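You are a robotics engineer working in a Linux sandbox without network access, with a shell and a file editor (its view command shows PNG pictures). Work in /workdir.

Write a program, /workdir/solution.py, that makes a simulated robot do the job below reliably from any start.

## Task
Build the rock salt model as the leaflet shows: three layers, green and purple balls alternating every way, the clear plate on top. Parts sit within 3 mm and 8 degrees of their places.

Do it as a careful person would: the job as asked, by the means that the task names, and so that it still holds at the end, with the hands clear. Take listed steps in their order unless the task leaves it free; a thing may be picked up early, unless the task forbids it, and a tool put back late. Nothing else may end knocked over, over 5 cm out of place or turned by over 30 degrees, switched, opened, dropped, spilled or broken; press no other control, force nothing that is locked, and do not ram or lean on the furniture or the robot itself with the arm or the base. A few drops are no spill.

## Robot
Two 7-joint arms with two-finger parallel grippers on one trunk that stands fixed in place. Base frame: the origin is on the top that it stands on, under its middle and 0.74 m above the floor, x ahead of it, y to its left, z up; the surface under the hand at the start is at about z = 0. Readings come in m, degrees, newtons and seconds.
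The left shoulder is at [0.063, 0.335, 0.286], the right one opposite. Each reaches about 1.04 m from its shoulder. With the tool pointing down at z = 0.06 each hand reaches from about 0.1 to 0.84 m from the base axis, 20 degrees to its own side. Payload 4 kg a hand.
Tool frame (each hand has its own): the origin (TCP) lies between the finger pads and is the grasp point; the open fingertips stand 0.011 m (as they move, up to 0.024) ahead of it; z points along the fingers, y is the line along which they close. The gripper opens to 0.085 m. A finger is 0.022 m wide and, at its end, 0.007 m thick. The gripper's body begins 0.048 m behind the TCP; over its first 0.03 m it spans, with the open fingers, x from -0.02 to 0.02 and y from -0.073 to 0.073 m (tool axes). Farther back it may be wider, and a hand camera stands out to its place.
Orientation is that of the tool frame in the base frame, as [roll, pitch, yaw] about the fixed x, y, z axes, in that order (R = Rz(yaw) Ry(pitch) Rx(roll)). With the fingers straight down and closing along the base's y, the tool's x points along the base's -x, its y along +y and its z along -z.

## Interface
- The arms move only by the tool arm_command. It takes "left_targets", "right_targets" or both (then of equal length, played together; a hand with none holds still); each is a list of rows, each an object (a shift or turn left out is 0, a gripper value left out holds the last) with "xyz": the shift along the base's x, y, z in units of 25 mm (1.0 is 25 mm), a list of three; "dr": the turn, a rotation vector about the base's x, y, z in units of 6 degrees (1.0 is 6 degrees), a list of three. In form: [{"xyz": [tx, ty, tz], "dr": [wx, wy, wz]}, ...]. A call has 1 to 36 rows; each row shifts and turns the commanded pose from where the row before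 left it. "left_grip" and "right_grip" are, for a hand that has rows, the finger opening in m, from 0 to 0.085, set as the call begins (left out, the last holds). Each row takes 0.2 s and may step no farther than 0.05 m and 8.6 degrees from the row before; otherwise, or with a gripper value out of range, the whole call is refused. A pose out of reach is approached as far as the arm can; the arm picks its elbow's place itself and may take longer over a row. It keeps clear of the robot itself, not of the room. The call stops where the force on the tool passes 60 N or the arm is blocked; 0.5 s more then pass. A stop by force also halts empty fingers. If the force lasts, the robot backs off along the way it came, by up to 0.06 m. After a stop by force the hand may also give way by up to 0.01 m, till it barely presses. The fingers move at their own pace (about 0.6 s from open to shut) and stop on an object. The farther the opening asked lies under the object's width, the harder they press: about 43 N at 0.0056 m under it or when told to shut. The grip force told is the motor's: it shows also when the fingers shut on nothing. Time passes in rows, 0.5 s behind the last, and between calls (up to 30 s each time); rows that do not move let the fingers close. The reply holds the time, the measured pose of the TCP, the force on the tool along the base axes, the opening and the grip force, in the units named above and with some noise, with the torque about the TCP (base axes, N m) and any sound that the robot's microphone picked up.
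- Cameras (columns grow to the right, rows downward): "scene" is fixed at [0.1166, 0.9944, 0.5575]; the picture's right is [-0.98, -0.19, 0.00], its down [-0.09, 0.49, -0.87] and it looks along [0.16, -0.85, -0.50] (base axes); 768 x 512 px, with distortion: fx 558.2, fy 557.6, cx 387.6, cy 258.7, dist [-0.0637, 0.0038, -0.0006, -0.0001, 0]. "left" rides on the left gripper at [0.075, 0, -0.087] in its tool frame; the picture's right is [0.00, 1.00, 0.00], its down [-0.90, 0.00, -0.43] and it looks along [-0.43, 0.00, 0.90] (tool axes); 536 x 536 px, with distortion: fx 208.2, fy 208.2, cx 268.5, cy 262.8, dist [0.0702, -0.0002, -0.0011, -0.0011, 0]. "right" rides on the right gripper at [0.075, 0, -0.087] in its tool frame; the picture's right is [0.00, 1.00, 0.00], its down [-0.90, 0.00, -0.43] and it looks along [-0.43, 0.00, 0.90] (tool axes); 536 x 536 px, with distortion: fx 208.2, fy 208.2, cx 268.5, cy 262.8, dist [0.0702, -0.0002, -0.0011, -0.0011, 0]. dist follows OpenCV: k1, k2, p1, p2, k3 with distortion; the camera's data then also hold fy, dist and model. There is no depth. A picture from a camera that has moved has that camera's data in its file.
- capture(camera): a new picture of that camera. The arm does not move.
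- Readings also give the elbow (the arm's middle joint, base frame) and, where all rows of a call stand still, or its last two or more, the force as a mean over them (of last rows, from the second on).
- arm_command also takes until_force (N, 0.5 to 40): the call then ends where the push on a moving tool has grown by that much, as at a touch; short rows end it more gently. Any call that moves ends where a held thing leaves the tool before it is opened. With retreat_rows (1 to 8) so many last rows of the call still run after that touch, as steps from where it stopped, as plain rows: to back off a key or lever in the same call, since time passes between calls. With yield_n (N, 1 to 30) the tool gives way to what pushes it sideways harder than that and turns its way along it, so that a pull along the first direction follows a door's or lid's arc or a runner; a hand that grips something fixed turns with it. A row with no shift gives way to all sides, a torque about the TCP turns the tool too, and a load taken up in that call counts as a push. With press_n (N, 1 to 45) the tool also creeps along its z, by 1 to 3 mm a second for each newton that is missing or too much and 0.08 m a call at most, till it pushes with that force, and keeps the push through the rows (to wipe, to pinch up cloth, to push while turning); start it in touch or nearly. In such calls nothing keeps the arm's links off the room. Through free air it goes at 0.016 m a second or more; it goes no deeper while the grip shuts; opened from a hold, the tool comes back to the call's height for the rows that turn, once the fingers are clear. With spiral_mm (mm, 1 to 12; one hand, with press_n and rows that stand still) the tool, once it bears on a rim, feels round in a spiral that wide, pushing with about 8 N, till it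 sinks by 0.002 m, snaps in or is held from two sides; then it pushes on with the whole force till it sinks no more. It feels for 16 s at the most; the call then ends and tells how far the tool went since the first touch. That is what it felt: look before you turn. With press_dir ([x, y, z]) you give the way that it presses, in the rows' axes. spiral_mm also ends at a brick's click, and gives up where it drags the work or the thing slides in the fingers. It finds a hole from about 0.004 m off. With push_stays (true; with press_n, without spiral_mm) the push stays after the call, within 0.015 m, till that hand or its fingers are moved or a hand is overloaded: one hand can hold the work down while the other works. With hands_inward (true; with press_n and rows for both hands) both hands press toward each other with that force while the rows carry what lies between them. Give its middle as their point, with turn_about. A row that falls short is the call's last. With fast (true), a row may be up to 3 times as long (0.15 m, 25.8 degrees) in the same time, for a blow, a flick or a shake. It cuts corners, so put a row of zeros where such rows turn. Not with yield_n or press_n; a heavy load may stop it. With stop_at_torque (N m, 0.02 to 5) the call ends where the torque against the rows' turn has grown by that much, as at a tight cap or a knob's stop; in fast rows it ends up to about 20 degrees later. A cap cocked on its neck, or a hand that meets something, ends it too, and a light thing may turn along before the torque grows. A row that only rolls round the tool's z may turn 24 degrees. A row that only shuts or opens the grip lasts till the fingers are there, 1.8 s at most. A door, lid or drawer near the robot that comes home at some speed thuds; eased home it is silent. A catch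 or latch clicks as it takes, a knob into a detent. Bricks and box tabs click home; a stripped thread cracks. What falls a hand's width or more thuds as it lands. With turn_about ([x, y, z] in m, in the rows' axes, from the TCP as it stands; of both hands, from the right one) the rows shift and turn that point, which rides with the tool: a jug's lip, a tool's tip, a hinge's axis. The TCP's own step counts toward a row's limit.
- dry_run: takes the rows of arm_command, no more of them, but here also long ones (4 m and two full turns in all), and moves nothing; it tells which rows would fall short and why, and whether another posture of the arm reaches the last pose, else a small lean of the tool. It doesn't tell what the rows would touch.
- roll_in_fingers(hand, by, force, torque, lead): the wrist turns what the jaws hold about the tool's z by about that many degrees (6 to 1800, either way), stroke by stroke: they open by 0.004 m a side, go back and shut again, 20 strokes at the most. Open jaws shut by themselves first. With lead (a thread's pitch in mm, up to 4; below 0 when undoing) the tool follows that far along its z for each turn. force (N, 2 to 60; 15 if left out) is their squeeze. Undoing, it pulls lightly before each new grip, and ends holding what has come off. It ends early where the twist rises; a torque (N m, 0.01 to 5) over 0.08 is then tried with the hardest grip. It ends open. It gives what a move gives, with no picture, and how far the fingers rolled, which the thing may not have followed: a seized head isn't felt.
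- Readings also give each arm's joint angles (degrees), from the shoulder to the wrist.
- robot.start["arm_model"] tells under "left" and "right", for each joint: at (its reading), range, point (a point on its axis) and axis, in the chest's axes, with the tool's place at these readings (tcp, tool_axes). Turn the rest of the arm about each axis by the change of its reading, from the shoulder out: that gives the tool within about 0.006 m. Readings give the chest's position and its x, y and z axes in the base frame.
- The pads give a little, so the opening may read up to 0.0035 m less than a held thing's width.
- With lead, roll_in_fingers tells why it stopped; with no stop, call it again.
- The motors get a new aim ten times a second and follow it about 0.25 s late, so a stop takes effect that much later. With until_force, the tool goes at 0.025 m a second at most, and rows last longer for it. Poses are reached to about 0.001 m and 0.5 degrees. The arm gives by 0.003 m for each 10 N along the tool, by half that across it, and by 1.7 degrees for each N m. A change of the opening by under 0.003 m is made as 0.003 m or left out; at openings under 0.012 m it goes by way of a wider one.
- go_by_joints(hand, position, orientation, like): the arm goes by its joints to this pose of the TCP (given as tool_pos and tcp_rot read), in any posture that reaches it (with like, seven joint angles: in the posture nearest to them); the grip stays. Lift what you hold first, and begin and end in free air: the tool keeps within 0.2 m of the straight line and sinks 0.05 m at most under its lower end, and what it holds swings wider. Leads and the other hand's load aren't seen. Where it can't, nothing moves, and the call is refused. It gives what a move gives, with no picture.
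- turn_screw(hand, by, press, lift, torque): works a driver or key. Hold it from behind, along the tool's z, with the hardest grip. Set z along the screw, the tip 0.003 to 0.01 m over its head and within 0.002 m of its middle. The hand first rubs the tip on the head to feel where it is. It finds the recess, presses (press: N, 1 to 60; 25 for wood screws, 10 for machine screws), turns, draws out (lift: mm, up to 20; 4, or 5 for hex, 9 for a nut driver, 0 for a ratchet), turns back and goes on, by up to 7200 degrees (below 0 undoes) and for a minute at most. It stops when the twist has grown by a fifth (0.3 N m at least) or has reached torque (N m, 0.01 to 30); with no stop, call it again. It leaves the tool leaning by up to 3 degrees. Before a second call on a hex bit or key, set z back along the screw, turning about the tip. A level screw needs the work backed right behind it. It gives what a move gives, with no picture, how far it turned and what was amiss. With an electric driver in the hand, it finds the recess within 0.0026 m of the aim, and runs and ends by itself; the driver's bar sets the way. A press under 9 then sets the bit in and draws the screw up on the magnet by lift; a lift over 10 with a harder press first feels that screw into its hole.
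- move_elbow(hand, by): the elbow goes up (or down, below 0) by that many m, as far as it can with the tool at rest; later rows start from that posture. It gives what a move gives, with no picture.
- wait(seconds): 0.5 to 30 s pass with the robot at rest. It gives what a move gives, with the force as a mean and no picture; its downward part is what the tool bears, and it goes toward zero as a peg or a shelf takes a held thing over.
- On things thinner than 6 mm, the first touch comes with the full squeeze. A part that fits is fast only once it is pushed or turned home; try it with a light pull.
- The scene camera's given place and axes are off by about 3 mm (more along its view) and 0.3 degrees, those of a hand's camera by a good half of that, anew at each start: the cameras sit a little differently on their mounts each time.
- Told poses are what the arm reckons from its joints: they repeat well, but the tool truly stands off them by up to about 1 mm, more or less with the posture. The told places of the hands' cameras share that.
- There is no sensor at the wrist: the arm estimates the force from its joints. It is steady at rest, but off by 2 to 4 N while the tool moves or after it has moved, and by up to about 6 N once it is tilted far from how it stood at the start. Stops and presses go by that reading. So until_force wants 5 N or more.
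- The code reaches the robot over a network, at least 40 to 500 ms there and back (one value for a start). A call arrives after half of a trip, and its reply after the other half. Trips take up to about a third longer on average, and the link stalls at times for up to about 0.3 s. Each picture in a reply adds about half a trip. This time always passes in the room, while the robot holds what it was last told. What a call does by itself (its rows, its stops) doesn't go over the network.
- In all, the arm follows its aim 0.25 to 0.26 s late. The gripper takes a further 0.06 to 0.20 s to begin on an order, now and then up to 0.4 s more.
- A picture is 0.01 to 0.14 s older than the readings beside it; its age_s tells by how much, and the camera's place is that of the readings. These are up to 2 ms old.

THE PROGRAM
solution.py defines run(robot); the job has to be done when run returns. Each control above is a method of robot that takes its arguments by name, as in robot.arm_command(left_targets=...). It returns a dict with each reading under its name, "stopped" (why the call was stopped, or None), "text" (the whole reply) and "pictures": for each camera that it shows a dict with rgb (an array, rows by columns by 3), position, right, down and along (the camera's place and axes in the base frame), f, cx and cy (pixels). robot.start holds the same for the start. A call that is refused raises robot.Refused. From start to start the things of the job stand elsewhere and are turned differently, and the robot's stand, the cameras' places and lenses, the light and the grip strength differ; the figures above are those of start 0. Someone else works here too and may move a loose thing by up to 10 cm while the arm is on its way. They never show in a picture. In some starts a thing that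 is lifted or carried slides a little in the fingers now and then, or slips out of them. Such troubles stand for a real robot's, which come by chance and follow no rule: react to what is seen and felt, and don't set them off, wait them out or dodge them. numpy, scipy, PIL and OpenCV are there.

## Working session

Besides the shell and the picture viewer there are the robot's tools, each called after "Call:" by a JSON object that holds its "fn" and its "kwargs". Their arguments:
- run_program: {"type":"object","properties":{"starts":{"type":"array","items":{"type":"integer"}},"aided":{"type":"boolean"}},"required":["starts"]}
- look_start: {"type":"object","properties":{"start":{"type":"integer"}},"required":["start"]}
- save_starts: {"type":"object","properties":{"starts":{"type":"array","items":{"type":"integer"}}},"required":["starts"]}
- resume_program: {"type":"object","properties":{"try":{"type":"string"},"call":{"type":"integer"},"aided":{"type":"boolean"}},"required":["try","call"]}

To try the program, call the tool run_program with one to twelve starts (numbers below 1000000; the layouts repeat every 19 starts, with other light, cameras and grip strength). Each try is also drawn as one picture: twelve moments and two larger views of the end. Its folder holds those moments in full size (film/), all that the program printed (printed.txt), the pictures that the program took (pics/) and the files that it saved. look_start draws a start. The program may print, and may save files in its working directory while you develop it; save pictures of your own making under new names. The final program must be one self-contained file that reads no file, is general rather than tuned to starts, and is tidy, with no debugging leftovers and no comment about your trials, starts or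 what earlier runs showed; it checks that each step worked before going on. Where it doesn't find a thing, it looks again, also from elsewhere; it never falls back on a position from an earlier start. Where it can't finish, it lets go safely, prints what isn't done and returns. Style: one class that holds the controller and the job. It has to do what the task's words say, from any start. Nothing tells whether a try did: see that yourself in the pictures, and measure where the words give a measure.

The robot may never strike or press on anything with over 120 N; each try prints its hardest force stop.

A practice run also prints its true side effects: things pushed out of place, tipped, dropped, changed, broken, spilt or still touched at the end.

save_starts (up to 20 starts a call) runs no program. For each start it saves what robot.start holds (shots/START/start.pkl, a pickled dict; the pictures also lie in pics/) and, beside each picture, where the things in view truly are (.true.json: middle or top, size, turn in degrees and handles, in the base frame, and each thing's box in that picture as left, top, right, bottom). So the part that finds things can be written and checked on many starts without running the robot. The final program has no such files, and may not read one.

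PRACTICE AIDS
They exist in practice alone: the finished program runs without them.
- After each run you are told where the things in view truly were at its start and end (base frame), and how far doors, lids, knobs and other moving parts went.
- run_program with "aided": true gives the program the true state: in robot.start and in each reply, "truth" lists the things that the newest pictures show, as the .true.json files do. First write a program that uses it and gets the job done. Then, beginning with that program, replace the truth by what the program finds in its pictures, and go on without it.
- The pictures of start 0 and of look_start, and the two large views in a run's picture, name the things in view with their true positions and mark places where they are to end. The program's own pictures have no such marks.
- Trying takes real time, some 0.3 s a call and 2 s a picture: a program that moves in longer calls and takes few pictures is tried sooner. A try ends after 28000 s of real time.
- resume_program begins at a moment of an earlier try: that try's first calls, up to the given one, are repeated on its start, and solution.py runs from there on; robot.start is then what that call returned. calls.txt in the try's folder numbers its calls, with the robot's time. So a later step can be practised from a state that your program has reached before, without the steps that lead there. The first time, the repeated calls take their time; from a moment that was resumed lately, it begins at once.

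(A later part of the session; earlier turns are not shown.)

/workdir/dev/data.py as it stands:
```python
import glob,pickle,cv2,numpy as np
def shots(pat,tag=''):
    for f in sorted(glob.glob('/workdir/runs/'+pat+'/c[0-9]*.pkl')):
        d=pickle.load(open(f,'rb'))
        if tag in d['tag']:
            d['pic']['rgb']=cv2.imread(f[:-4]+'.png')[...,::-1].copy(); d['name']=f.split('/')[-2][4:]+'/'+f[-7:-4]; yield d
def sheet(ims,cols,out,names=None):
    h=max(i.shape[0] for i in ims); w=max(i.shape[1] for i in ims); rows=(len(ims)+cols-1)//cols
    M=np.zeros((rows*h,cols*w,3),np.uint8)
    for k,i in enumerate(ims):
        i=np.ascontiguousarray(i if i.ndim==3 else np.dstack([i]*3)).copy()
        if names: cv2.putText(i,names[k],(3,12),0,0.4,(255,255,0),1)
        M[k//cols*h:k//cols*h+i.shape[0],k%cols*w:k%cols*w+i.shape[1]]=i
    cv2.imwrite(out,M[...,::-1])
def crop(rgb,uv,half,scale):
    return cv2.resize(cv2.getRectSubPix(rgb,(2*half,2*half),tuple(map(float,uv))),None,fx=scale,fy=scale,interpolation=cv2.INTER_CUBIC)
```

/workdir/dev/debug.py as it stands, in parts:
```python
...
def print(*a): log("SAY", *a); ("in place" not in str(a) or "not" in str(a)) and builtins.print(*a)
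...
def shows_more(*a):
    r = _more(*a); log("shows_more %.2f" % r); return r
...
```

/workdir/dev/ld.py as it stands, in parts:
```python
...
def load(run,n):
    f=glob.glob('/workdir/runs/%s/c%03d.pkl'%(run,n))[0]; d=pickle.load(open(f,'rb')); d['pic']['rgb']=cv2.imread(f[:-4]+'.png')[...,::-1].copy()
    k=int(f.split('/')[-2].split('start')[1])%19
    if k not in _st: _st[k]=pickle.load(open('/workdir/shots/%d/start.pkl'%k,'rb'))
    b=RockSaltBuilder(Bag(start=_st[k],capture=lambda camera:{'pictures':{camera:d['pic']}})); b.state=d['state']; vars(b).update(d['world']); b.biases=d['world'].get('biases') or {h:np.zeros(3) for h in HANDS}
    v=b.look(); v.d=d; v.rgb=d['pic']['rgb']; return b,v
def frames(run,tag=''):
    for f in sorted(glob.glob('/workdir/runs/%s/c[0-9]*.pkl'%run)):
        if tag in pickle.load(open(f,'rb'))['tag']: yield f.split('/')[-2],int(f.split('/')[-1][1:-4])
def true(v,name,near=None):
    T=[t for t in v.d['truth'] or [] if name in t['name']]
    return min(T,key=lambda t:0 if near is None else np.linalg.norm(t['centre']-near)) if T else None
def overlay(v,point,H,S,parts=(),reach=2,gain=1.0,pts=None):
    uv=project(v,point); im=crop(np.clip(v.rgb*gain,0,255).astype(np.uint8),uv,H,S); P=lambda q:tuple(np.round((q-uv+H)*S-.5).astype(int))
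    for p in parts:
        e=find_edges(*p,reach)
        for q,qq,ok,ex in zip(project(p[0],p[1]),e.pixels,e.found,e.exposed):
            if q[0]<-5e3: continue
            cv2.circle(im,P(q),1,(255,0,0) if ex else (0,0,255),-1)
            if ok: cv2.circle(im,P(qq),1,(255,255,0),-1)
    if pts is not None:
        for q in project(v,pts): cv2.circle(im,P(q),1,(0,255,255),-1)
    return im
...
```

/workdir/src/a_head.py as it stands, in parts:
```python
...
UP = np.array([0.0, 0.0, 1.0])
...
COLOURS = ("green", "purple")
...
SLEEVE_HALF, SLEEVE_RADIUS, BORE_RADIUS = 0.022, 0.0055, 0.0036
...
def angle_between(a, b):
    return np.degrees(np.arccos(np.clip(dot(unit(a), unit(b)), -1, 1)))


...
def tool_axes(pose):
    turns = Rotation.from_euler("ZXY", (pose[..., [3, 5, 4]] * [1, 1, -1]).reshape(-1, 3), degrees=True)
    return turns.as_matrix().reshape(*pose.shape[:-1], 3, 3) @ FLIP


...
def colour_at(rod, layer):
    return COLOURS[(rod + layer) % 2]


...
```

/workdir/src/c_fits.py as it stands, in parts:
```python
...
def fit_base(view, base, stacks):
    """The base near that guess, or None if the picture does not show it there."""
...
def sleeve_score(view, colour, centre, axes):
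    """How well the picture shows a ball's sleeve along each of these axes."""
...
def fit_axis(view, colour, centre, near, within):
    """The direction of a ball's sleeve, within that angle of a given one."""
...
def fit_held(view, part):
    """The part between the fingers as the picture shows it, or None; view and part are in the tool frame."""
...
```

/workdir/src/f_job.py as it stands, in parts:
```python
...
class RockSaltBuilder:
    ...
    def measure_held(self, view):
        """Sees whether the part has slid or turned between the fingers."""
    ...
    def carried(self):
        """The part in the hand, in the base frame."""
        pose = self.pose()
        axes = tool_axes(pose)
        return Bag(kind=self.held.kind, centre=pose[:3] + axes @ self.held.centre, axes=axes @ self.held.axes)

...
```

```bash
cd /workdir && cp solution.py /tmp/sol_keep.py && grep " l [mc] " runs/008_start30/log.txt | cut -c1-200 | sed 's/ err .* J / J /' | awk '{print}' | grep -B14 -m1 "\[1[0-9][0-9] " | cut -c1-120; cat > solution.py <<'E'
def show(tag, s): print(tag, s["t"], s["left_tool_pos"], s["left_tcp_rot"], s["left_joint angles"], s["left_elbow"], s["left_width"], s["stopped"], [l for l in s["text"].split("\n") if not l.startswith(("left_", "right_", "chest", "t:"))])
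def run(robot):
    s = robot.start; show("start", s)
    s = robot.arm_command(left_targets=[{"xyz": [0, 0, 1.2]}] * 3); show("up", s)
    try:
        s = robot.move_elbow(hand="left", by=0.4); show("elbow", s)
    except robot.Refused as r: print("refused", r)
    J = s["left_joint angles"]
    try:
        s = robot.go_by_joints(hand="left", position=s["left_tool_pos"], orientation=s["left_tcp_rot"], like=[7, 12, 0, J[3], 0, J[5], J[6]]); show("joints", s)
    except robot.Refused as r: print("refused", r)
    s = robot.arm_command(left_targets=[{"xyz": [0, -1.2, 0]}] * 10); show("swing", s)
    s = robot.move_elbow(hand="left", by=0.4); show("elbow", s)
    s = robot.arm_command(left_targets=[{"xyz": [0, 1.2, 0]}] * 18); show("swing", s)
    s = robot.move_elbow(hand="left", by=0.4); show("elbow", s)
    J = s["left_joint angles"]
    s = robot.go_by_joints(hand="left", position=s["left_tool_pos"], orientation=s["left_tcp_rot"], like=[-30, 12, 0, J[3], 0, J[5], J[6]]); show("joints", s)
E
```

```text
  #1 t8 l m 32 [0.3900 0.5600 0.3400 395.0 0.0000 0.0000] J [106 -16 132  87  12  82 -10] de 0.06 
```

Call:
{"fn": "resume_program", "kwargs": {"try": "008_start30", "call": 164}}

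```text
start 30: the program crashed; ended at 420 s after 8 calls; force stops 0; side effects: sodium is still touched; picture: runs/009_start30/film.png
truly, at the start (base frame, m): lattice base middle [0.333, 0.166, 0.083], turned -88.0 degrees; green chloride ball middle [0.469, 0.06, 0.022], turned 128.0 degrees; purple sodium ball middle [0.28, -0.247, 0.022], turned 42.0 degrees; green chloride ball middle [0.351, -0.259, 0.022], turned -168.0 degrees; purple sodium ball middle [0.451, -0.039, 0.022], turned -21.0 degrees; purple sodium ball middle [0.355, -0.026, 0.034], turned 26.0 degrees; green chloride ball middle [0.408, -0.146, 0.022], turned 92.0 degrees; purple sodium ball middle [0.443, 0.29, 0.022], turned 13.0 degrees; green chloride ball middle [0.317, 0.441, 0.022], turned 135.0 degrees; green chloride ball middle [0.217, 0.139, 0.022], turned 45.0 degrees; purple sodium ball middle [0.346, 0.349, 0.034], turned -74.0 degrees; green chloride ball middle [0.267, 0.291, 0.022], turned -60.0 degrees; purple sodium ball middle [0.267, 0.342, 0.022], turned -132.0 degrees; top plate middle [0.111, 0.012, 0.014], turned -100.0 degrees; peg board middle [0.345, 0.34, 0.014], turned -90.0 degrees; peg board middle [0.351, -0.046, 0.014], turned -101.0 degrees
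truly, at the end (base frame, m): lattice base middle [0.333, 0.166, 0.083], turned -88.0 degrees; green chloride ball middle [0.355, 0.144, 0.042], turned -55.0 degrees; green chloride ball middle [0.351, -0.259, 0.022], turned -168.0 degrees; purple sodium ball middle [0.354, 0.189, 0.042], turned 65.0 degrees; purple sodium ball middle [0.312, 0.143, 0.042], turned 43.0 degrees; green chloride ball middle [0.354, 0.189, 0.086], turned 149.0 degrees; purple sodium ball middle [0.443, 0.583, 0.307], turned 13.0 degrees; green chloride ball middle [0.317, 0.441, 0.022], turned 135.0 degrees; green chloride ball middle [0.31, 0.186, 0.042], turned -118.0 degrees; purple sodium ball middle [0.346, 0.349, 0.034], turned -74.0 degrees; green chloride ball middle [0.312, 0.143, 0.086], turned -28.0 degrees; purple sodium ball middle [0.267, 0.342, 0.022], turned -132.0 degrees; top plate middle [0.111, 0.012, 0.014], turned -100.0 degrees; collection rack middle [0.405, -0.805, 0.042], turned -90.0 degrees; peg board middle [0.345, 0.34, 0.014], turned -90.0 degrees; manifold lid middle [0.295, -0.805, 0.016], turned -90.0 degrees
start 400.1 [0.444, 0.2903, 0.2305] [179.9, 0.0, 30.3] [131.8, -34.7, 100.3, 105.3, 36.2, 71.6, -72.7] [0.226, 0.496, 0.635] 0.0208 None ["left joints allow a turn about the tool's z of: [280.0, -130.0]"]
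up 401.7 [0.4441, 0.2906, 0.3201] [-180.0, 0.0, 30.3] [128.3, -29.7, 94.2, 93.5, 29.7, 84.9, -66.7] [0.1949, 0.4809, 0.6551] 0.0208 None ["left joints allow a turn about the tool's z of: [270.0, -130.0]"]
elbow 404.9 [0.4444, 0.2905, 0.32] [-180.0, 0.0, 30.3] [155.6, -11.9, 146.8, 92.9, 6.7, 77.2, -40.0] [0.143, 0.3491, 0.6981] 0.0208 None ['left hand out of reach, approached as far as the arm can: row 1']
refused it found no way there; nothing moved
swing 408.9 [0.4449, 0.0435, 0.3199] [-180.0, -0.1, 30.3] [175.4, -46.9, 91.6, 75.7, 47.7, 98.6, -104.1] [0.363, 0.342, 0.5782] 0.0208 None ['left hand out of reach, approached as far as the arm can: row 9 (row 9: joint 1 at its end (1 is at the shoulder); short by 0.023 m and 0.0 degrees)', "left joints allow a turn about the tool's z of: [280.0, -70.0]"]
elbow 410.3 [0.4449, 0.0435, 0.3201] [-180.0, -0.1, 30.3] [175.4, -45.4, 93.9, 75.8, 45.9, 97.2, -102.7] [0.3549, 0.3421, 0.5861] 0.0208 None ['left hand out of reach, approached as far as the arm can: row 1']
swing 415.0 [0.4441, 0.5834, 0.3198] [-180.0, 0.0, 30.2] [103.3, -51.5, 81.2, 79.8, 52.6, 103.2, -40.9] [0.145, 0.644, 0.5531] 0.0208 None ["left joints allow a turn about the tool's z of: [220.0, -170.0]"]
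elbow 418.8 [0.4443, 0.5833, 0.32] [-180.0, -0.1, 30.3] [129.2, -21.5, 158.4, 79.1, 7.9, 80.8, -1.0] [0.1699, 0.4361, 0.678] 0.0208 None ['left hand out of reach, approached as far as the arm can: row 1']
Traceback (most recent call last):
  File "solution.py", line 17, in run
    s = robot.go_by_joints(hand="left", position=s["left_tool_pos"], orientation=s["left_tcp_rot"], like=[-30, 12, 0, J[3], 0, J[5], J[6]]); show("joints", s)
Refused: it found no way there; nothing moved
```

```bash
cd /workdir && python - <<'E'
import pickle
for k in range(19):
    s=pickle.load(open('/workdir/shots/%d/start.pkl'%k,'rb')); print(k,[int(x) for x in s['left_joint angles']],[int(x) for x in s['right_joint angles']], s['left_tool_pos'], int(s['left_tcp_rot'][2]))
E
head -3 runs/008_start30/log.txt | cut -c1-200
cat > solution.py <<'E'
def show(tag, s): print(tag, s["t"], s["left_tool_pos"], s["left_tcp_rot"], s["left_joint angles"], s["left_elbow"], s["left_width"], s["stopped"], [l for l in s["text"].split("\n") if not l.startswith(("left_", "right_", "chest", "t:", "left joints"))])
def run(robot):
    s = robot.start
    def joints(tag, **k):
        nonlocal s
        try:
            s = robot.go_by_joints(hand="left", **k); show(tag, s); return True
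        except robot.Refused as r: print(tag, "refused", r)
    s = robot.arm_command(left_targets=[{"xyz": [0, 0, 1.2]}] * 3); show("up", s)
    J = s["left_joint angles"]
    joints("same pose, same joints", position=s["left_tool_pos"], orientation=s["left_tcp_rot"], like=J)
    joints("aside, same joints", position=[0.44, 0.33, 0.33], orientation=s["left_tcp_rot"], like=J)
    if not joints("aside", position=[0.40, 0.38, 0.33], orientation=s["left_tcp_rot"], like=[-8, 5, 0, 100, 0, 78, -22]):
      if not joints("half", position=s["left_tool_pos"], orientation=s["left_tcp_rot"], like=[70, 20, 70, 95, -20, 80, -10]):
        joints("no like", position=[0.44, 0.0, 0.33], orientation=s["left_tcp_rot"])
    s = robot.arm_command(left_targets=[{"xyz": [(a - b) / 0.025 / 12 for a, b in zip([0.37, 0.335, 0.33], s["left_tool_pos"])]}] * 12); show("in", s)
    s = robot.move_elbow(hand="left", by=0.4); show("elbow", s)
    J = s["left_joint angles"]
    joints("coaxial", position=s["left_tool_pos"], orientation=s["left_tcp_rot"], like=[0, 0, 0, J[3], 0, J[5], J[6]])
E
```

```text
0 [29, 20, 59, 94, -17, 75, -146] [46, 19, 1, 77, 0, 83, 134] [0.4542, 0.4236, 0.2912] 179
1 [14, 22, -25, 80, 9, 78, 140] [-48, 44, -90, 100, 44, 82, 130] [0.4499, 0.0953, 0.306] 180
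2 [4, 20, -31, 88, 10, 74, 142] [-33, 31, -72, 80, 29, 89, 142] [0.4403, 0.1343, 0.2904] -179
3 [0, 13, -26, 92, 6, 75, 152] [0, 21, -39, 86, 13, 76, 139] [0.4194, 0.1882, 0.3079] 180
4 [-48, 38, -89, 93, 38, 87, 136] [7, 20, -30, 79, 10, 83, 141] [0.4459, 0.3109, 0.3017] 180
5 [12, 11, 41, 90, -7, 80, -150] [52, 26, 2, 72, -1, 82, 130] [0.4232, 0.4635, 0.3367] 180
6 [22, 20, 63, 83, -18, 87, -139] [50, 25, 0, 75, 0, 79, 130] [0.4479, 0.4796, 0.3506] 180
7 [8, 12, 32, 102, -7, 67, -154] [47, 22, 0, 74, 0, 83, 131] [0.414, 0.4424, 0.2636] 180
8 [-17, 26, 24, 82, -11, 73, -136] [50, 23, 2, 69, -1, 86, 131] [0.4633, 0.5925, 0.2593] 179
9 [-21, 24, -45, 92, 18, 71, 152] [3, 22, -35, 87, 13, 74, 138] [0.4795, 0.2557, 0.2592] -180
10 [-47, 31, -80, 93, 31, 82, 144] [-4, 19, -42, 83, 13, 82, 141] [0.4472, 0.309, 0.2983] 180
11 [135, -47, 81, 94, 47, 93, 125] [1, 23, -37, 90, 15, 70, 138] [0.4656, 0.2802, 0.2872] 180
12 [-1, 19, -37, 88, 11, 76, 142] [-36, 32, -76, 83, 31, 88, 140] [0.4346, 0.1511, 0.3006] 180
13 [-27, 7, -47, 92, 5, 82, 158] [-20, 28, -53, 84, 23, 79, 145] [0.3912, 0.2419, 0.3529] -180
14 [-13, 23, -40, 80, 15, 81, 153] [0, 18, -38, 80, 11, 85, 142] [0.4922, 0.2297, 0.3211] 179
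15 [-46, 34, -100, 94, 33, 92, 125] [10, 24, -30, 84, 12, 73, 137] [0.3883, 0.2469, 0.3432] -179
16 [-2, 17, -36, 87, 10, 78, 144] [-31, 29, -68, 81, 27, 86, 144] [0.4317, 0.1575, 0.3135] 179
17 [-8, 12, -34, 97, 7, 72, 152] [-2, 19, -40, 81, 12, 83, 142] [0.4101, 0.2073, 0.293] -180
18 [16, 9, -22, 88, 3, 82, 140] [-39, 36, -81, 88, 36, 86, 136] [0.3583, 0.1115, 0.3523] 179
  #1 t8 l m 32 [0.3900 0.5600 0.3400 395.0 0.0000 0.0000] err [-0.2 -0.2 -1.5] [ 0.  -0.2 -0.1] F [0.0, -1.2, -1.2] w 0.0853 J [106 -16 132  87  12  82 -10] de 0.06 
  #3 t19 r m 42 [0.3000 -0.4700 0.3300 -470.0 0.0000 0.0000] err [ 0.7 -0.6 -1.6] [0.1 0.  0.3] F [0.9, 0.5, -0.8] w 0.0853 J [-23  -4   7 107   0  77 -80] de 0.01 
  #4 pic 1
```

Call:
{"fn": "resume_program", "kwargs": {"try": "008_start30", "call": 164}}

```text
start 30: the program ran to its end; ended at 418 s after 9 calls; force stops 0; side effects: sodium is still touched; picture: runs/010_start30/film.png
truly, at the start (base frame, m): lattice base middle [0.333, 0.166, 0.083], turned -88.0 degrees; green chloride ball middle [0.469, 0.06, 0.022], turned 128.0 degrees; purple sodium ball middle [0.28, -0.247, 0.022], turned 42.0 degrees; green chloride ball middle [0.351, -0.259, 0.022], turned -168.0 degrees; purple sodium ball middle [0.451, -0.039, 0.022], turned -21.0 degrees; purple sodium ball middle [0.355, -0.026, 0.034], turned 26.0 degrees; green chloride ball middle [0.408, -0.146, 0.022], turned 92.0 degrees; purple sodium ball middle [0.443, 0.29, 0.022], turned 13.0 degrees; green chloride ball middle [0.317, 0.441, 0.022], turned 135.0 degrees; green chloride ball middle [0.217, 0.139, 0.022], turned 45.0 degrees; purple sodium ball middle [0.346, 0.349, 0.034], turned -74.0 degrees; green chloride ball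 middle [0.267, 0.291, 0.022], turned -60.0 degrees; purple sodium ball middle [0.267, 0.342, 0.022], turned -132.0 degrees; top plate middle [0.111, 0.012, 0.014], turned -100.0 degrees; peg board middle [0.345, 0.34, 0.014], turned -90.0 degrees; peg board middle [0.351, -0.046, 0.014], turned -101.0 degrees
truly, at the end (base frame, m): lattice base middle [0.333, 0.166, 0.083], turned -88.0 degrees; green chloride ball middle [0.355, 0.144, 0.042], turned -55.0 degrees; green chloride ball middle [0.351, -0.259, 0.022], turned -168.0 degrees; purple sodium ball middle [0.354, 0.189, 0.042], turned 65.0 degrees; purple sodium ball middle [0.312, 0.143, 0.042], turned 43.0 degrees; green chloride ball middle [0.354, 0.189, 0.086], turned 149.0 degrees; purple sodium ball middle [0.369, 0.336, 0.318], turned 13.0 degrees; green chloride ball middle [0.317, 0.441, 0.022], turned 135.0 degrees; green chloride ball middle [0.31, 0.186, 0.042], turned -118.0 degrees; purple sodium ball middle [0.346, 0.349, 0.034], turned -74.0 degrees; green chloride ball middle [0.312, 0.143, 0.086], turned -28.0 degrees; purple sodium ball middle [0.267, 0.342, 0.022], turned -132.0 degrees; top plate middle [0.111, 0.012, 0.014], turned -100.0 degrees; peg board middle [0.345, 0.34, 0.014], turned -90.0 degrees; collection rack middle [0.405, -0.805, 0.042], turned -90.0 degrees; leaflet middle [0.655, 0.182, 0.133], turned -87.0 degrees
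up 401.7 [0.4441, 0.2906, 0.3201] [-180.0, 0.0, 30.3] [128.3, -29.7, 94.2, 93.5, 29.7, 84.9, -66.7] [0.1949, 0.4809, 0.6551] 0.0208 None []
same pose, same joints 403.1 [0.4442, 0.2905, 0.3197] [-180.0, 0.0, 30.3] [128.4, -29.7, 94.3, 93.5, 29.7, 84.8, -66.7] [0.196, 0.4811, 0.6541] 0.0208 None []
aside, same joints 404.9 [0.44, 0.3294, 0.3302] [-180.0, 0.0, 30.3] [121.1, -29.2, 92.1, 93.0, 29.2, 86.4, -60.9] [0.173, 0.495, 0.6562] 0.0208 None []
aside refused it found no way there; nothing moved
half refused it found no way there; nothing moved
no like refused it found no way there; nothing moved
in 409.8 [0.3699, 0.3363, 0.3297] [-180.0, 0.0, 30.3] [100.5, -25.0, 74.9, 103.6, 24.2, 83.9, -60.1] [0.101, 0.4971, 0.67] 0.0208 None []
elbow 412.1 [0.3703, 0.3362, 0.3299] [-180.0, 0.0, 30.3] [83.0, -7.0, 78.4, 103.6, 7.0, 77.9, -36.5] [0.065, 0.376, 0.7041] 0.0208 None ['left hand out of reach, approached as far as the arm can: row 1']
coaxial 417.4 [0.3702, 0.3362, 0.33] [-180.0, 0.0, 30.3] [41.7, -0.9, 42.9, 103.0, 0.6, 77.6, -29.2] [0.0629, 0.3371, 0.707] 0.0208 None []
```

```bash
cd /workdir && cat > solution.py <<'E'
def show(tag, s): print(tag, s["t"], s["left_tool_pos"], s["left_joint angles"], s["left_elbow"], s["stopped"])
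def run(robot):
    s = robot.start
    def joints(tag, **k):
        nonlocal s
        try:
            s = robot.go_by_joints(hand="left", **k); show(tag, s); return True
        except robot.Refused as r: print(tag, "refused", r)
    def to(p):
        nonlocal s
        s = robot.arm_command(left_targets=[{"xyz": [(a - b) / 0.025 / 8 for a, b in zip(p, s["left_tool_pos"])]}] * 8); show("to", s)
    def elbow(by):
        nonlocal s
        s = robot.move_elbow(hand="left", by=by); show("elbow", s)
    to([0.46, 0.29, 0.33]); elbow(0.4); to([0.37, 0.335, 0.33])
    for k in range(4):
        J = s["left_joint angles"]
        joints("coaxial", position=s["left_tool_pos"], orientation=s["left_tcp_rot"], like=[0, 0, 0, J[3], 0, J[5], J[6]])
    to([0.45, 0.335, 0.33]); elbow(0.4); to([0.30, 0.335, 0.33]); elbow(0.4); to([0.30, 0.1, 0.33]); elbow(0.4); to([0.39, 0.3, 0.33]); to([0.39, 0.56, 0.33]); elbow(0.4); elbow(0.4)
E
```

```text
(no output)
```

Call:
{"fn": "resume_program", "kwargs": {"try": "008_start30", "call": 164}}

```text
start 30: the program ran to its end; ended at 447 s after 17 calls; force stops 0; side effects: sodium is still touched; picture: runs/011_start30/film.png
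truly, at the start (base frame, m): lattice base middle [0.333, 0.166, 0.083], turned -88.0 degrees; green chloride ball middle [0.469, 0.06, 0.022], turned 128.0 degrees; purple sodium ball middle [0.28, -0.247, 0.022], turned 42.0 degrees; green chloride ball middle [0.351, -0.259, 0.022], turned -168.0 degrees; purple sodium ball middle [0.451, -0.039, 0.022], turned -21.0 degrees; purple sodium ball middle [0.355, -0.026, 0.034], turned 26.0 degrees; green chloride ball middle [0.408, -0.146, 0.022], turned 92.0 degrees; purple sodium ball middle [0.443, 0.29, 0.022], turned 13.0 degrees; green chloride ball middle [0.317, 0.441, 0.022], turned 135.0 degrees; green chloride ball middle [0.217, 0.139, 0.022], turned 45.0 degrees; purple sodium ball middle [0.346, 0.349, 0.034], turned -74.0 degrees; green chloride ball middle [0.267, 0.291, 0.022], turned -60.0 degrees; purple sodium ball middle [0.267, 0.342, 0.022], turned -132.0 degrees; top plate middle [0.111, 0.012, 0.014], turned -100.0 degrees; peg board middle [0.345, 0.34, 0.014], turned -90.0 degrees; peg board middle [0.351, -0.046, 0.014], turned -101.0 degrees
truly, at the end (base frame, m): lattice base middle [0.333, 0.166, 0.083], turned -88.0 degrees; green chloride ball middle [0.355, 0.144, 0.042], turned -55.0 degrees; green chloride ball middle [0.351, -0.259, 0.022], turned -168.0 degrees; purple sodium ball middle [0.354, 0.189, 0.042], turned 65.0 degrees; purple sodium ball middle [0.312, 0.143, 0.042], turned 43.0 degrees; green chloride ball middle [0.354, 0.189, 0.086], turned 149.0 degrees; purple sodium ball middle [0.388, 0.559, 0.319], turned 13.0 degrees; green chloride ball middle [0.317, 0.441, 0.022], turned 135.0 degrees; green chloride ball middle [0.31, 0.186, 0.042], turned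 -118.0 degrees; purple sodium ball middle [0.346, 0.349, 0.034], turned -74.0 degrees; green chloride ball middle [0.312, 0.143, 0.086], turned -28.0 degrees; purple sodium ball middle [0.267, 0.342, 0.022], turned -132.0 degrees; top plate middle [0.111, 0.012, 0.014], turned -100.0 degrees; peg board middle [0.345, 0.34, 0.014], turned -90.0 degrees; collection rack middle [0.405, -0.805, 0.042], turned -90.0 degrees; manifold lid middle [0.295, -0.805, 0.016], turned -90.0 degrees
to 402.7 [0.4599, 0.2898, 0.3288] [131.7, -30.8, 96.3, 89.5, 30.7, 87.3, -66.2] [0.209, 0.4791, 0.65] None
elbow 405.6 [0.4603, 0.2901, 0.3289] [154.0, -14.4, 143.1, 88.9, 8.7, 79.5, -41.9] [0.1582, 0.3589, 0.694] None
to 408.3 [0.37, 0.3361, 0.3294] [134.9, 1.1, 140.9, 103.2, -0.7, 77.5, -24.2] [0.063, 0.3099, 0.706] None
coaxial 415.7 [0.3702, 0.3363, 0.3291] [43.0, -0.9, 44.3, 103.1, 0.6, 77.6, -29.0] [0.063, 0.3367, 0.7071] None
coaxial 418.9 [0.3703, 0.3363, 0.329] [42.9, -0.9, 44.3, 103.1, 0.6, 77.5, -29.0] [0.0639, 0.3369, 0.707] None
coaxial 422.0 [0.3708, 0.3364, 0.3296] [42.9, -0.8, 44.3, 103.0, 0.5, 77.6, -28.9] [0.0639, 0.3359, 0.7072] None
coaxial 425.2 [0.3708, 0.3364, 0.3296] [42.9, -0.8, 44.3, 103.0, 0.5, 77.6, -28.9] [0.0639, 0.3359, 0.7072] None
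to 427.8 [0.4498, 0.3353, 0.3298] [35.1, 13.1, 46.0, 90.9, -9.5, 80.1, -18.5] [0.146, 0.2781, 0.6949] None
elbow 429.2 [0.4496, 0.3351, 0.3299] [35.2, 13.0, 46.0, 91.0, -9.5, 80.1, -18.6] [0.1448, 0.2788, 0.695] None
to 431.9 [0.2998, 0.3352, 0.3306] [45.6, -13.7, 36.5, 111.5, 8.2, 79.7, -41.6] [-0.002, 0.4031, 0.6962] None
elbow 434.4 [0.3006, 0.3351, 0.3305] [6.4, -9.5, 6.5, 110.6, 1.1, 78.9, -30.5] [-0.0071, 0.343, 0.7009] None
to 437.2 [0.2992, 0.0994, 0.3297] [24.7, 4.3, -20.4, 98.3, 1.4, 77.8, -75.6] [0.0892, 0.323, 0.7059] None
elbow 438.6 [0.2992, 0.0995, 0.3296] [24.7, 4.3, -20.4, 98.3, 1.4, 77.8, -75.6] [0.0892, 0.323, 0.7059] None
to 441.5 [0.3904, 0.3007, 0.3302] [3.1, 3.4, -1.8, 98.7, 0.1, 78.0, -35.3] [0.085, 0.3338, 0.7061] None
to 444.3 [0.389, 0.5601, 0.3304] [-22.6, 12.6, 16.0, 88.0, -3.5, 79.9, 8.5] [0.1438, 0.3711, 0.696] None
elbow 445.7 [0.3891, 0.5597, 0.3307] [-22.5, 12.6, 16.0, 88.1, -3.4, 79.9, 8.5] [0.1438, 0.3711, 0.696] None
elbow 447.0 [0.3891, 0.5597, 0.3307] [-22.5, 12.6, 16.0, 88.1, -3.4, 79.9, 8.5] [0.1438, 0.3711, 0.696] None
```

```bash
cd /workdir && cp /tmp/sol_keep.py solution.py && cat > dev/t2.py <<'E'
from ld import *
from multiprocessing import Pool
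cv2.setNumThreads(1)
def one(a):
    r,n=a; b,v=load(r,n)
    if not b.base or not v.d['truth']: return []
    T=v.d['truth']; tag=v.d['tag']
    st=b.stacks.copy()
    if tag=='confirm':
        try: st=pickle.load(open('/workdir/runs/%s/c%03d.pkl'%(r,n+1),'rb'))['world']['stacks']
        except Exception: pass
    base=fit_base(v,b.base,st)
    if not base: return []
    out=[]
    for rod in range(4):
        e=np.arange(4)==rod
        if st[rod]<3: out.append((tag,0,colour_at(rod,st[rod]),st[rod],shows_more(v,base,st,rod),r,n,rod))
        if st[rod]>0: out.append((tag,1,colour_at(rod,st[rod]-1),st[rod]-1,shows_more(v,base,st-e,rod),r,n,rod))
    return out
F=[a for t in ('install','confirm','calibrate','survey') for a in frames('008_start[123][0-9]',t)]
R=sum(Pool(8).map(one,F),[])
for tag in ('install','confirm','calibrate','survey'):
  for pres in (0,1):
    for c in COLOURS:
        x=[q for q in R if q[:3]==(tag,pres,c)]
        if x:
            w=(max if not pres else min)(x,key=lambda q:q[4])
            print(tag,'present' if pres else 'absent ',c,len(x),np.percentile([q[4] for q in x],[0,2,10,50,90,98,100]),w[3],w[5:])
E
nproc; time python dev/t2.py
```

```text
2
install absent  green 266 [-0.99 -0.99 -0.97 -0.8   0.    0.    0.14] 0 ('008_start29', 28, 2)
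install absent  purple 225 [-0.98 -0.97 -0.94 -0.77  0.    0.04  0.13] 0 ('008_start31', 22, 3)
install present green 230 [-0.62  0.    0.    0.88  0.95  0.97  0.98] 2 ('008_start24', 103, 0)
install present purple 298 [-0.74 -0.2   0.    0.63  0.85  0.91  0.95] 2 ('008_start29', 92, 1)
confirm absent  green 220 [-0.99 -0.99 -0.99 -0.96 -0.47 -0.05  0.84] 2 ('008_start29', 156, 2)
confirm absent  purple 198 [-0.99 -0.99 -0.98 -0.92 -0.14 -0.01  0.09] 0 ('008_start24', 30, 1)
confirm present green 225 [-0.99 -0.79  0.6   0.89  0.97  0.97  0.98] 2 ('008_start28', 90, 2)
confirm present purple 265 [-0.99 -0.97  0.41  0.69  0.86  0.91  0.92] 2 ('008_start25', 105, 3)
calibrate absent  green 132 [-0.82 -0.8  -0.7  -0.37 -0.11  0.1   0.24] 0 ('008_start20', 9, 0)
calibrate absent  purple 132 [-0.79 -0.65 -0.49 -0.21  0.06  0.19  0.24] 0 ('008_start28', 8, 1)
survey absent  green 26 [-0.99 -0.99 -0.95 -0.6  -0.05  0.    0.  ] 2 ('008_start29', 100, 2)
survey absent  purple 26 [-0.99 -0.99 -0.98 -0.54  0.    0.08  0.16] 0 ('008_start25', 23, 1)
survey present green 40 [-0.41 -0.35  0.    0.75  0.91  0.93  0.94] 2 ('008_start31', 79, 2)
survey present purple 40 [-0.75 -0.16  0.    0.63  0.83  0.87  0.91] 2 ('008_start29', 100, 1)
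real	0m47.960s
user	1m30.862s
sys	0m3.182s
```

```bash
cd /workdir && cat > dev/t2.py <<'E'
from ld import *
ims=[];names=[]
for r,n in (('008_start24',103),('008_start29',92),('008_start29',156),('008_start28',90),('008_start25',105),('008_start31',79),('008_start29',100),('008_start20',9)):
    b,v=load(r,n); im=overlay(v,b.base.centre+UP*.1,90,2.2); ims.append(im); names.append(r+' %d %s %s'%(n,v.d['tag'],b.stacks))
sheet(ims,4,'/tmp/a.png',names)
E
python dev/t2.py
```

```text
(no output)
```

View /tmp/a.png

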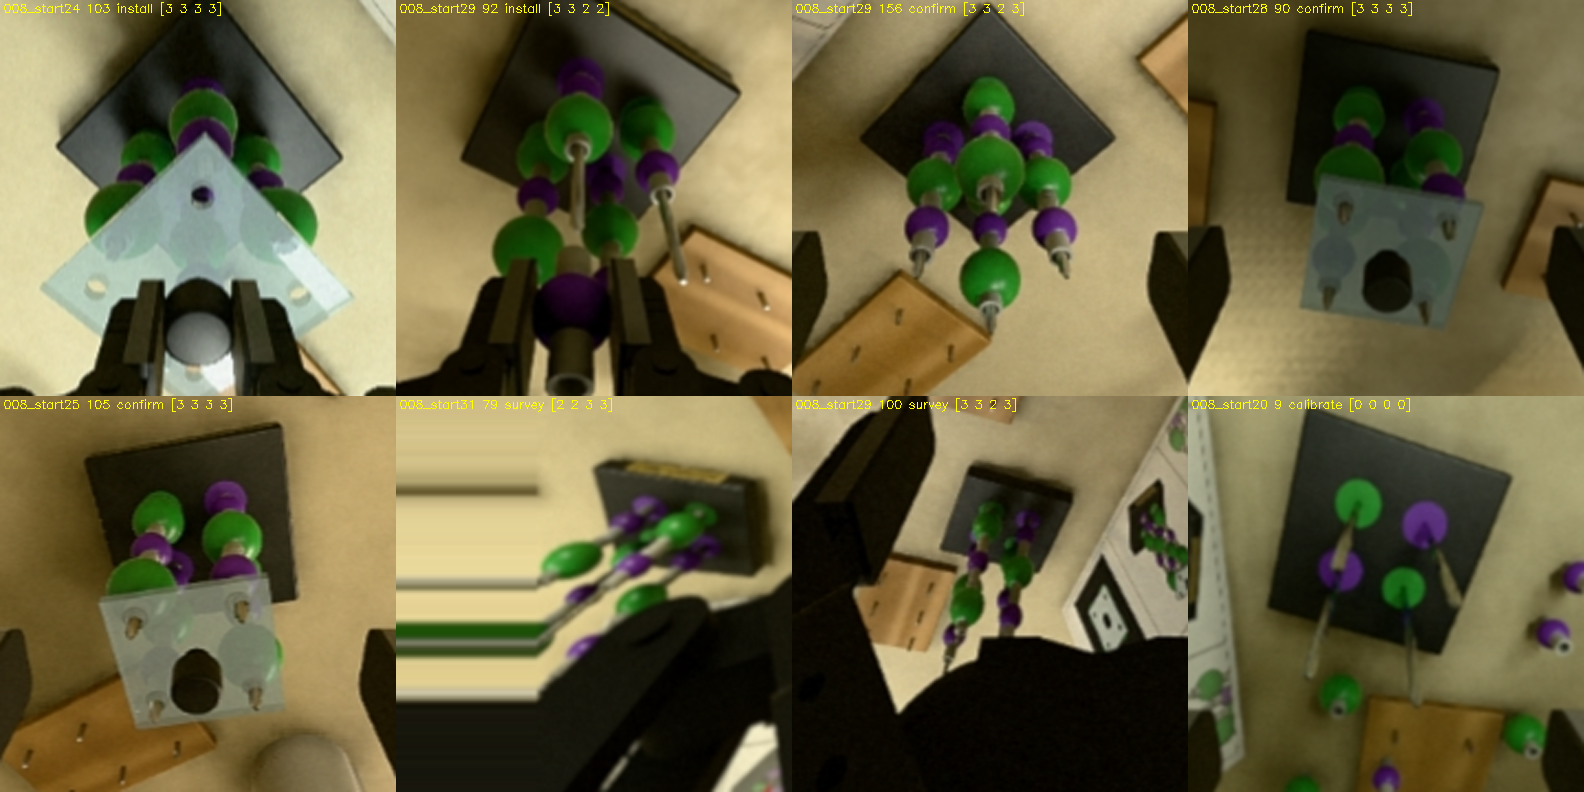

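```bash
cd /workdir && cat > dev/t2.py <<'E'
from ld import *
ims=[];names=[]
seen=set()
for r,n in frames('008_start*','put_down'):
    b,v=load(r,n)
    if b.held.kind=='plate': continue
    a0=b.held.axes[:,2].copy(); c0=b.held.centre.copy(); fit=b.measure_held(v); a1=b.held.axes[:,2]
    key=(r,b.held.kind,np.round(a0[0],1))
    if key in seen: continue
    seen.add(key)
    c=b.carried(); t=true(v,c.kind,c.centre)
    print(r,n,c.kind,a0,'->',a1,'tilt est %.0f true %s'%(np.degrees(np.arccos(abs(c.axes[2,2]))),t and t['tilt']),bool(fit))
    pts=c.centre+np.linspace(-1,1,9)[:,None]*c.axes[:,2]*SLEEVE_HALF
    ims.append(overlay(v,c.centre,70,2.2,gain=2,pts=pts)); names.append(r[4:]+' %d'%n)
sheet(ims,5,'/tmp/a.png',names)
E
python dev/t2.py
```

```text
008_start19 79 green [-0.34  0.   -0.94] -> [-0.34  0.   -0.94] tilt est 0 true 0 True
008_start2 78 green [-0.  0. -1.] -> [-0.  0. -1.] tilt est 0 true 1 True
008_start20 86 purple [ 0.95  0.04 -0.32] -> [ 0.95  0.04 -0.32] tilt est 0 true 1 True
008_start24 78 green [-0.34  0.   -0.94] -> [-0.34  0.   -0.94] tilt est 0 true 0 True
008_start24 93 green [-0.59 -0.   -0.81] -> [-0.59 -0.   -0.81] tilt est 0 true 1 True
008_start25 93 green [ 0.94  0.   -0.33] -> [ 0.94  0.   -0.33] tilt est 0 true 1 True
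008_start26 97 purple [-0.34 -0.   -0.94] -> [-0.34 -0.   -0.94] tilt est 0 true 0 True
008_start27 80 purple [-0.34  0.   -0.94] -> [-0.27  0.01 -0.96] tilt est 4 true 0 True
008_start27 95 green [-0.47  0.   -0.88] -> [-0.47  0.   -0.88] tilt est 0 true 0 True
008_start29 71 purple [ 0.47  0.   -0.88] -> [ 0.47  0.   -0.88] tilt est 0 true 0 True
008_start29 88 purple [-0.59  0.   -0.81] -> [-0.59  0.   -0.81] tilt est 0 true 0 True
008_start29 99 green [-0.59 -0.   -0.81] -> [-0.95  0.01 -0.3 ] tilt est 37 true 1 True
008_start29 109 green [ 1.   -0.03  0.07] -> [ 1.   -0.03  0.07] tilt est 90 true 90 True
008_start29 113 green [ 0.9  -0.03 -0.44] -> [ 0.9  -0.03 -0.44] tilt est 36 true 37 True
008_start29 146 green [-0.18  0.   -0.98] -> [-0.18  0.   -0.98] tilt est 2 true 177 True
```

View /tmp/a.png

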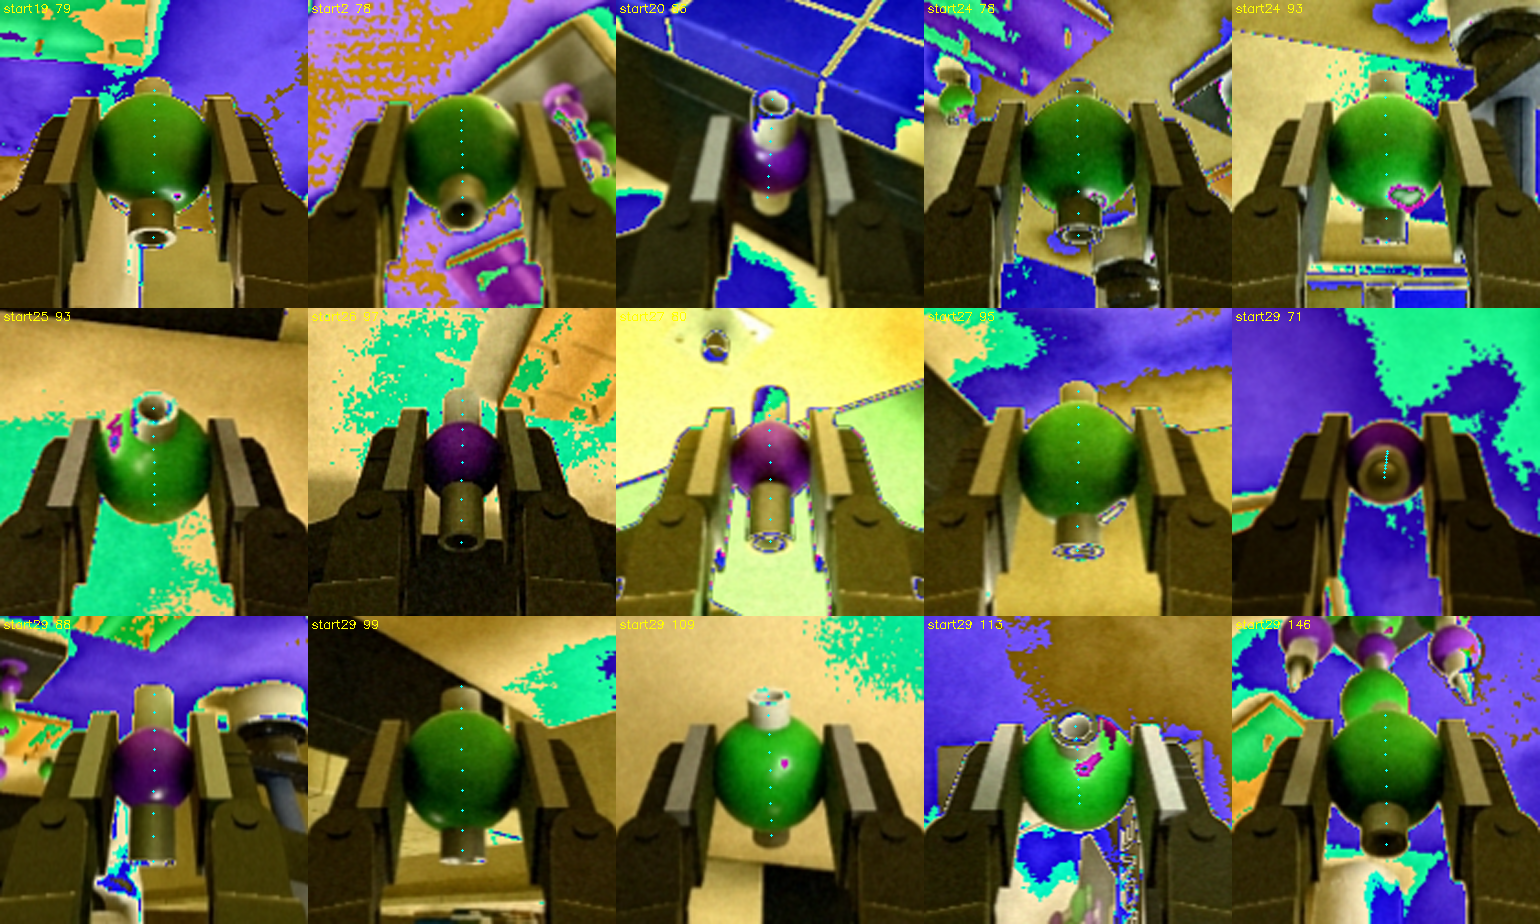

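```bash
cd /workdir && sed -i 's/np.clip(v.rgb\*gain,0,255)/np.clip(v.rgb*float(gain),0,255)/' dev/ld.py && cat > dev/t2.py <<'E'
from ld import *
R=[]
F=list(frames('008_start2[3-9]','install'))[::2]+list(frames('008_start*','put_down'))
for r,n in F:
    b,v=load(r,n)
    if b.held.kind=='plate': continue
    part,pose=b.held,b.pose(); axes=tool_axes(pose).T
    view=Bag(**{**vars(v.near),"origin":axes@(v.origin-pose[:3]),"axes":axes@v.axes})
    fit=fit_held(Bag(**vars(view)),part)
    if not fit: continue
    a0=part.axes[:,2]; a1=fit_axis(view,part.kind,fit.centre,a0,45.)
    alt=[Rotation.from_euler('y',d,degrees=True).apply(a0) for d in (-20,-10,10,20)]
    s=sleeve_score(view,part.kind,fit.centre,np.array([a0,a1]+alt))*1000
    R.append((angle_between(a0,a1),*(s[1]-s[[0,2,3,4,5]]),s[1]))
    if R[-1][0]>4: print(r,n,part.kind,np.array(R[-1]))
R=np.array(R); print(len(R)); print(np.percentile(R,[0,5,50,95,100],axis=0))
E
python dev/t2.py
```

```text
008_start29 28 green [ 4.42  7.44 61.46 29.38 19.14 46.46 76.13]
008_start27 80 purple [ 4.34  5.36 31.02 17.33 42.55 47.81 80.9 ]
008_start29 99 green [36.47  1.14 34.65 18.16 11.23  6.8  48.85]
89
[[ 0.21  0.11 23.93 12.91 10.42  6.8  46.98]
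 [ 0.28  0.35 29.9  18.25 19.26 29.24 62.42]
 [ 0.8   1.14 42.69 28.17 31.15 45.91 77.7 ]
 [ 2.92  4.45 60.91 37.26 42.58 57.53 92.4 ]
 [36.47  7.44 66.04 43.88 46.58 66.53 93.72]]
```

```bash
cd /workdir && grep -h -B1 " c .*FAIL" runs/00[78]_start{19,20,2[3-8],30,31,[013-9],1[0-8]}/log.txt 2>/dev/null | grep " c .*FAIL" | sed 's/ J .*FAIL/ FAIL/' | cut -c1-220 | head -30; awk '/pic 61$/,/pic 63$/' runs/008_start31/log.txt | cut -c1-250 | head
```

```text
  #125 t232 r c 23 [0.4011 0.1938 0.1240 54.7 0.2000 0.2000] err [ 1.2 -0.2  0.9] [ 0.1 -0.1  0.3] F [0.5, -2.4, 0.2] w 0.0209 FAIL stopped in row 23 (right hand): the force on the tool changed by as much as was asked; t
  #295 t505 l c 14 [0.2815 0.5356 0.0333 -75.0 -20.0 0.0000] err [ 0.6 -0.7  2.4] [ 0.  -0.2  0. ] F [0.5, 0.4, 0.1] w 0.0436 FAIL stopped in row 15 (left hand): the force on the tool changed by as much as was asked; the
  #127 t245 r c 24 [0.3627 0.1534 0.1240 137.6 0.1000 0.0000] err [ 0.5 -0.3 46.5] [ 0.2  0.  -0.1] F [0.5, -2.4, 0.7] w 0.0212 FAIL stopped in row 14 (right hand): the force on the tool changed by as much as was asked; 
  #166 t412 r c 25 [0.2325 0.1585 0.1240 44.9 0.3000 -0.4000] err [ 0.5 -0.  27.6] [ 0.1  0.1 -0.4] F [0.1, -2.1, 0.6] w 0.0313 FAIL stopped in row 20 (right hand): the force on the tool changed by as much as was asked; 
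  #44 t112 r c 24 [0.4444 0.0564 0.1240 111.5 0.4000 -0.2000] err [ 0.3 -0.9 56.5] [ 0.1  0.  -0.2] F [0.6, -0.9, -1.7] w 0.0311 FAIL stopped in row 11 (right hand): the force on the tool changed by as much as was asked;
  #45 t116 r c 19 [0.4447 0.0555 0.1240 111.5 0.4000 -0.2000] err [-0.3  0.2 20.7] [ 0.1  0.  -0.2] F [-1.8, -2.2, 0.1] w 0.0311 FAIL stopped in row 14 (right hand): the force on the tool changed by as much as was asked;
  #195 t360 l c 24 [0.4681 -0.0011 0.1240 -68.4 -0.1000 0.0000] err [-0.1  0.4  7.5] [ 0.3 -0.1 -0.4] F [0.3, -1.6, 1.3] w 0.0216 FAIL stopped in row 24 (left hand): the force on the tool changed by as much as was asked;
  #208 t376 l c 13 [0.2583 -0.2295 0.0340 -30.0 0.0000 0.0000] err [-0.   0.4 10.3] [0.  0.  0.1] F [-0.5, -2.2, 1.6] w 0.0431 FAIL stopped in row 13 (left hand): the force on the tool changed by as much as was asked; th
  #225 t401 l c 19 [0.4683 -0.0016 0.1445 -68.5 0.2000 -0.2000] err [-0.5  0.4 51.1] [-0.1  0.1  0. ] F [0.3, -3.2, 2.5] w 0.0311 FAIL stopped in row 7 (left hand): the force on the tool changed by as much as was asked; 
  #123 t286 r c 24 [0.3389 0.0912 0.1240 128.1 -2.5 0.4688] err [ 1.5 -1.8 34.6] [-0.3 -0.1  0. ] F [1.7, -4.5, -1.3] w 0.0208 FAIL stopped in row 17 (right hand): the force on the tool changed by as much as was asked; t
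  #220 t492 l c 23 [0.3842 0.0863 0.1240 38.6 0.1000 0.2000] err [-0.6 -0.1  0.5] [-0.1 -0.  -0. ] F [-0.4, -1.0, 0.6] w 0.0212 FAIL stopped in row 23 (left hand): the force on the tool changed by as much as was asked; t
  #366 t786 r c 19 [0.3845 0.0859 0.1453 38.5 0.3000 -0.4000] err [-1.6 -0.6 37.6] [ 0.2 -0.7  0.1] F [-3.3, -2.0, 0.9] w 0.0312 FAIL stopped in row 11 (right hand): the force on the tool changed by as much as was asked;
  #204 pic 61
base True {centre=[0.4565 0.0283 0.0000] yaw=65.959}
measure True {kind=green centre=[0.2585 -0.2294 0.0220] ax=[0. 0. 1.]} true-est [-0.5  0.4 -0. ] tilt 0
  #205 t372 l m 4 [0.2585 -0.2294 0.0990 -30.0 0.0000 0.0000] err [ 0.5 -0.4 -0.1] [0.  0.  0.1] F [0.8, -0.2, 1.4] w 0.0431 J [ 66  50 -10  69   8  62 -46] de 0.03 
  #206 pic 62
measure True {kind=green centre=[0.2583 -0.2295 0.0220] ax=[0. 0. 1.]} true-est [-0.3  0.5  0. ] tilt 0
  #207 t373 l m 1 [0.2583 -0.2295 0.0990 -30.0 0.0000 0.0000] err [-0.5 -0.  -0.2] [0.  0.  0.1] F [1.1, 0.4, 1.5] w 0.0431 J [ 66  50 -10  69   8  62 -46] de 0.03 
  #208 t376 l c 13 [0.2583 -0.2295 0.0340 -30.0 0.0000 0.0000] err [-0.   0.4 10.3] [0.  0.  0.1] F [-0.5, -2.2, 1.6] w 0.0431 J [ 66  54  -9  72   9  55 -46] de 0.03 FAIL stopped in row 13 (left hand): the force on the tool changed by as much as was
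  #209 t378 l m 4 [0.2583 -0.2291 0.0843 -30.0 0.0000 0.1000] err [-0.4 -0.7  1. ] [ 0.   0.1 -0.1] F [0.1, -2.0, 2.3] w 0.0431 J [ 66  51  -9  70   8  60 -46] de 0.03 
  #210 t379 l m 5 [0.2579 -0.2299 0.2300 -30.0 0.1000 0.0000] err [ 0.3  1.  -0.3] [-0.1 -0.1 -0.3] F [1.1, -4.4, 1.8] w 0.0431 J [ 66  43 -10  58   7  79 -44] de 0.03 
```

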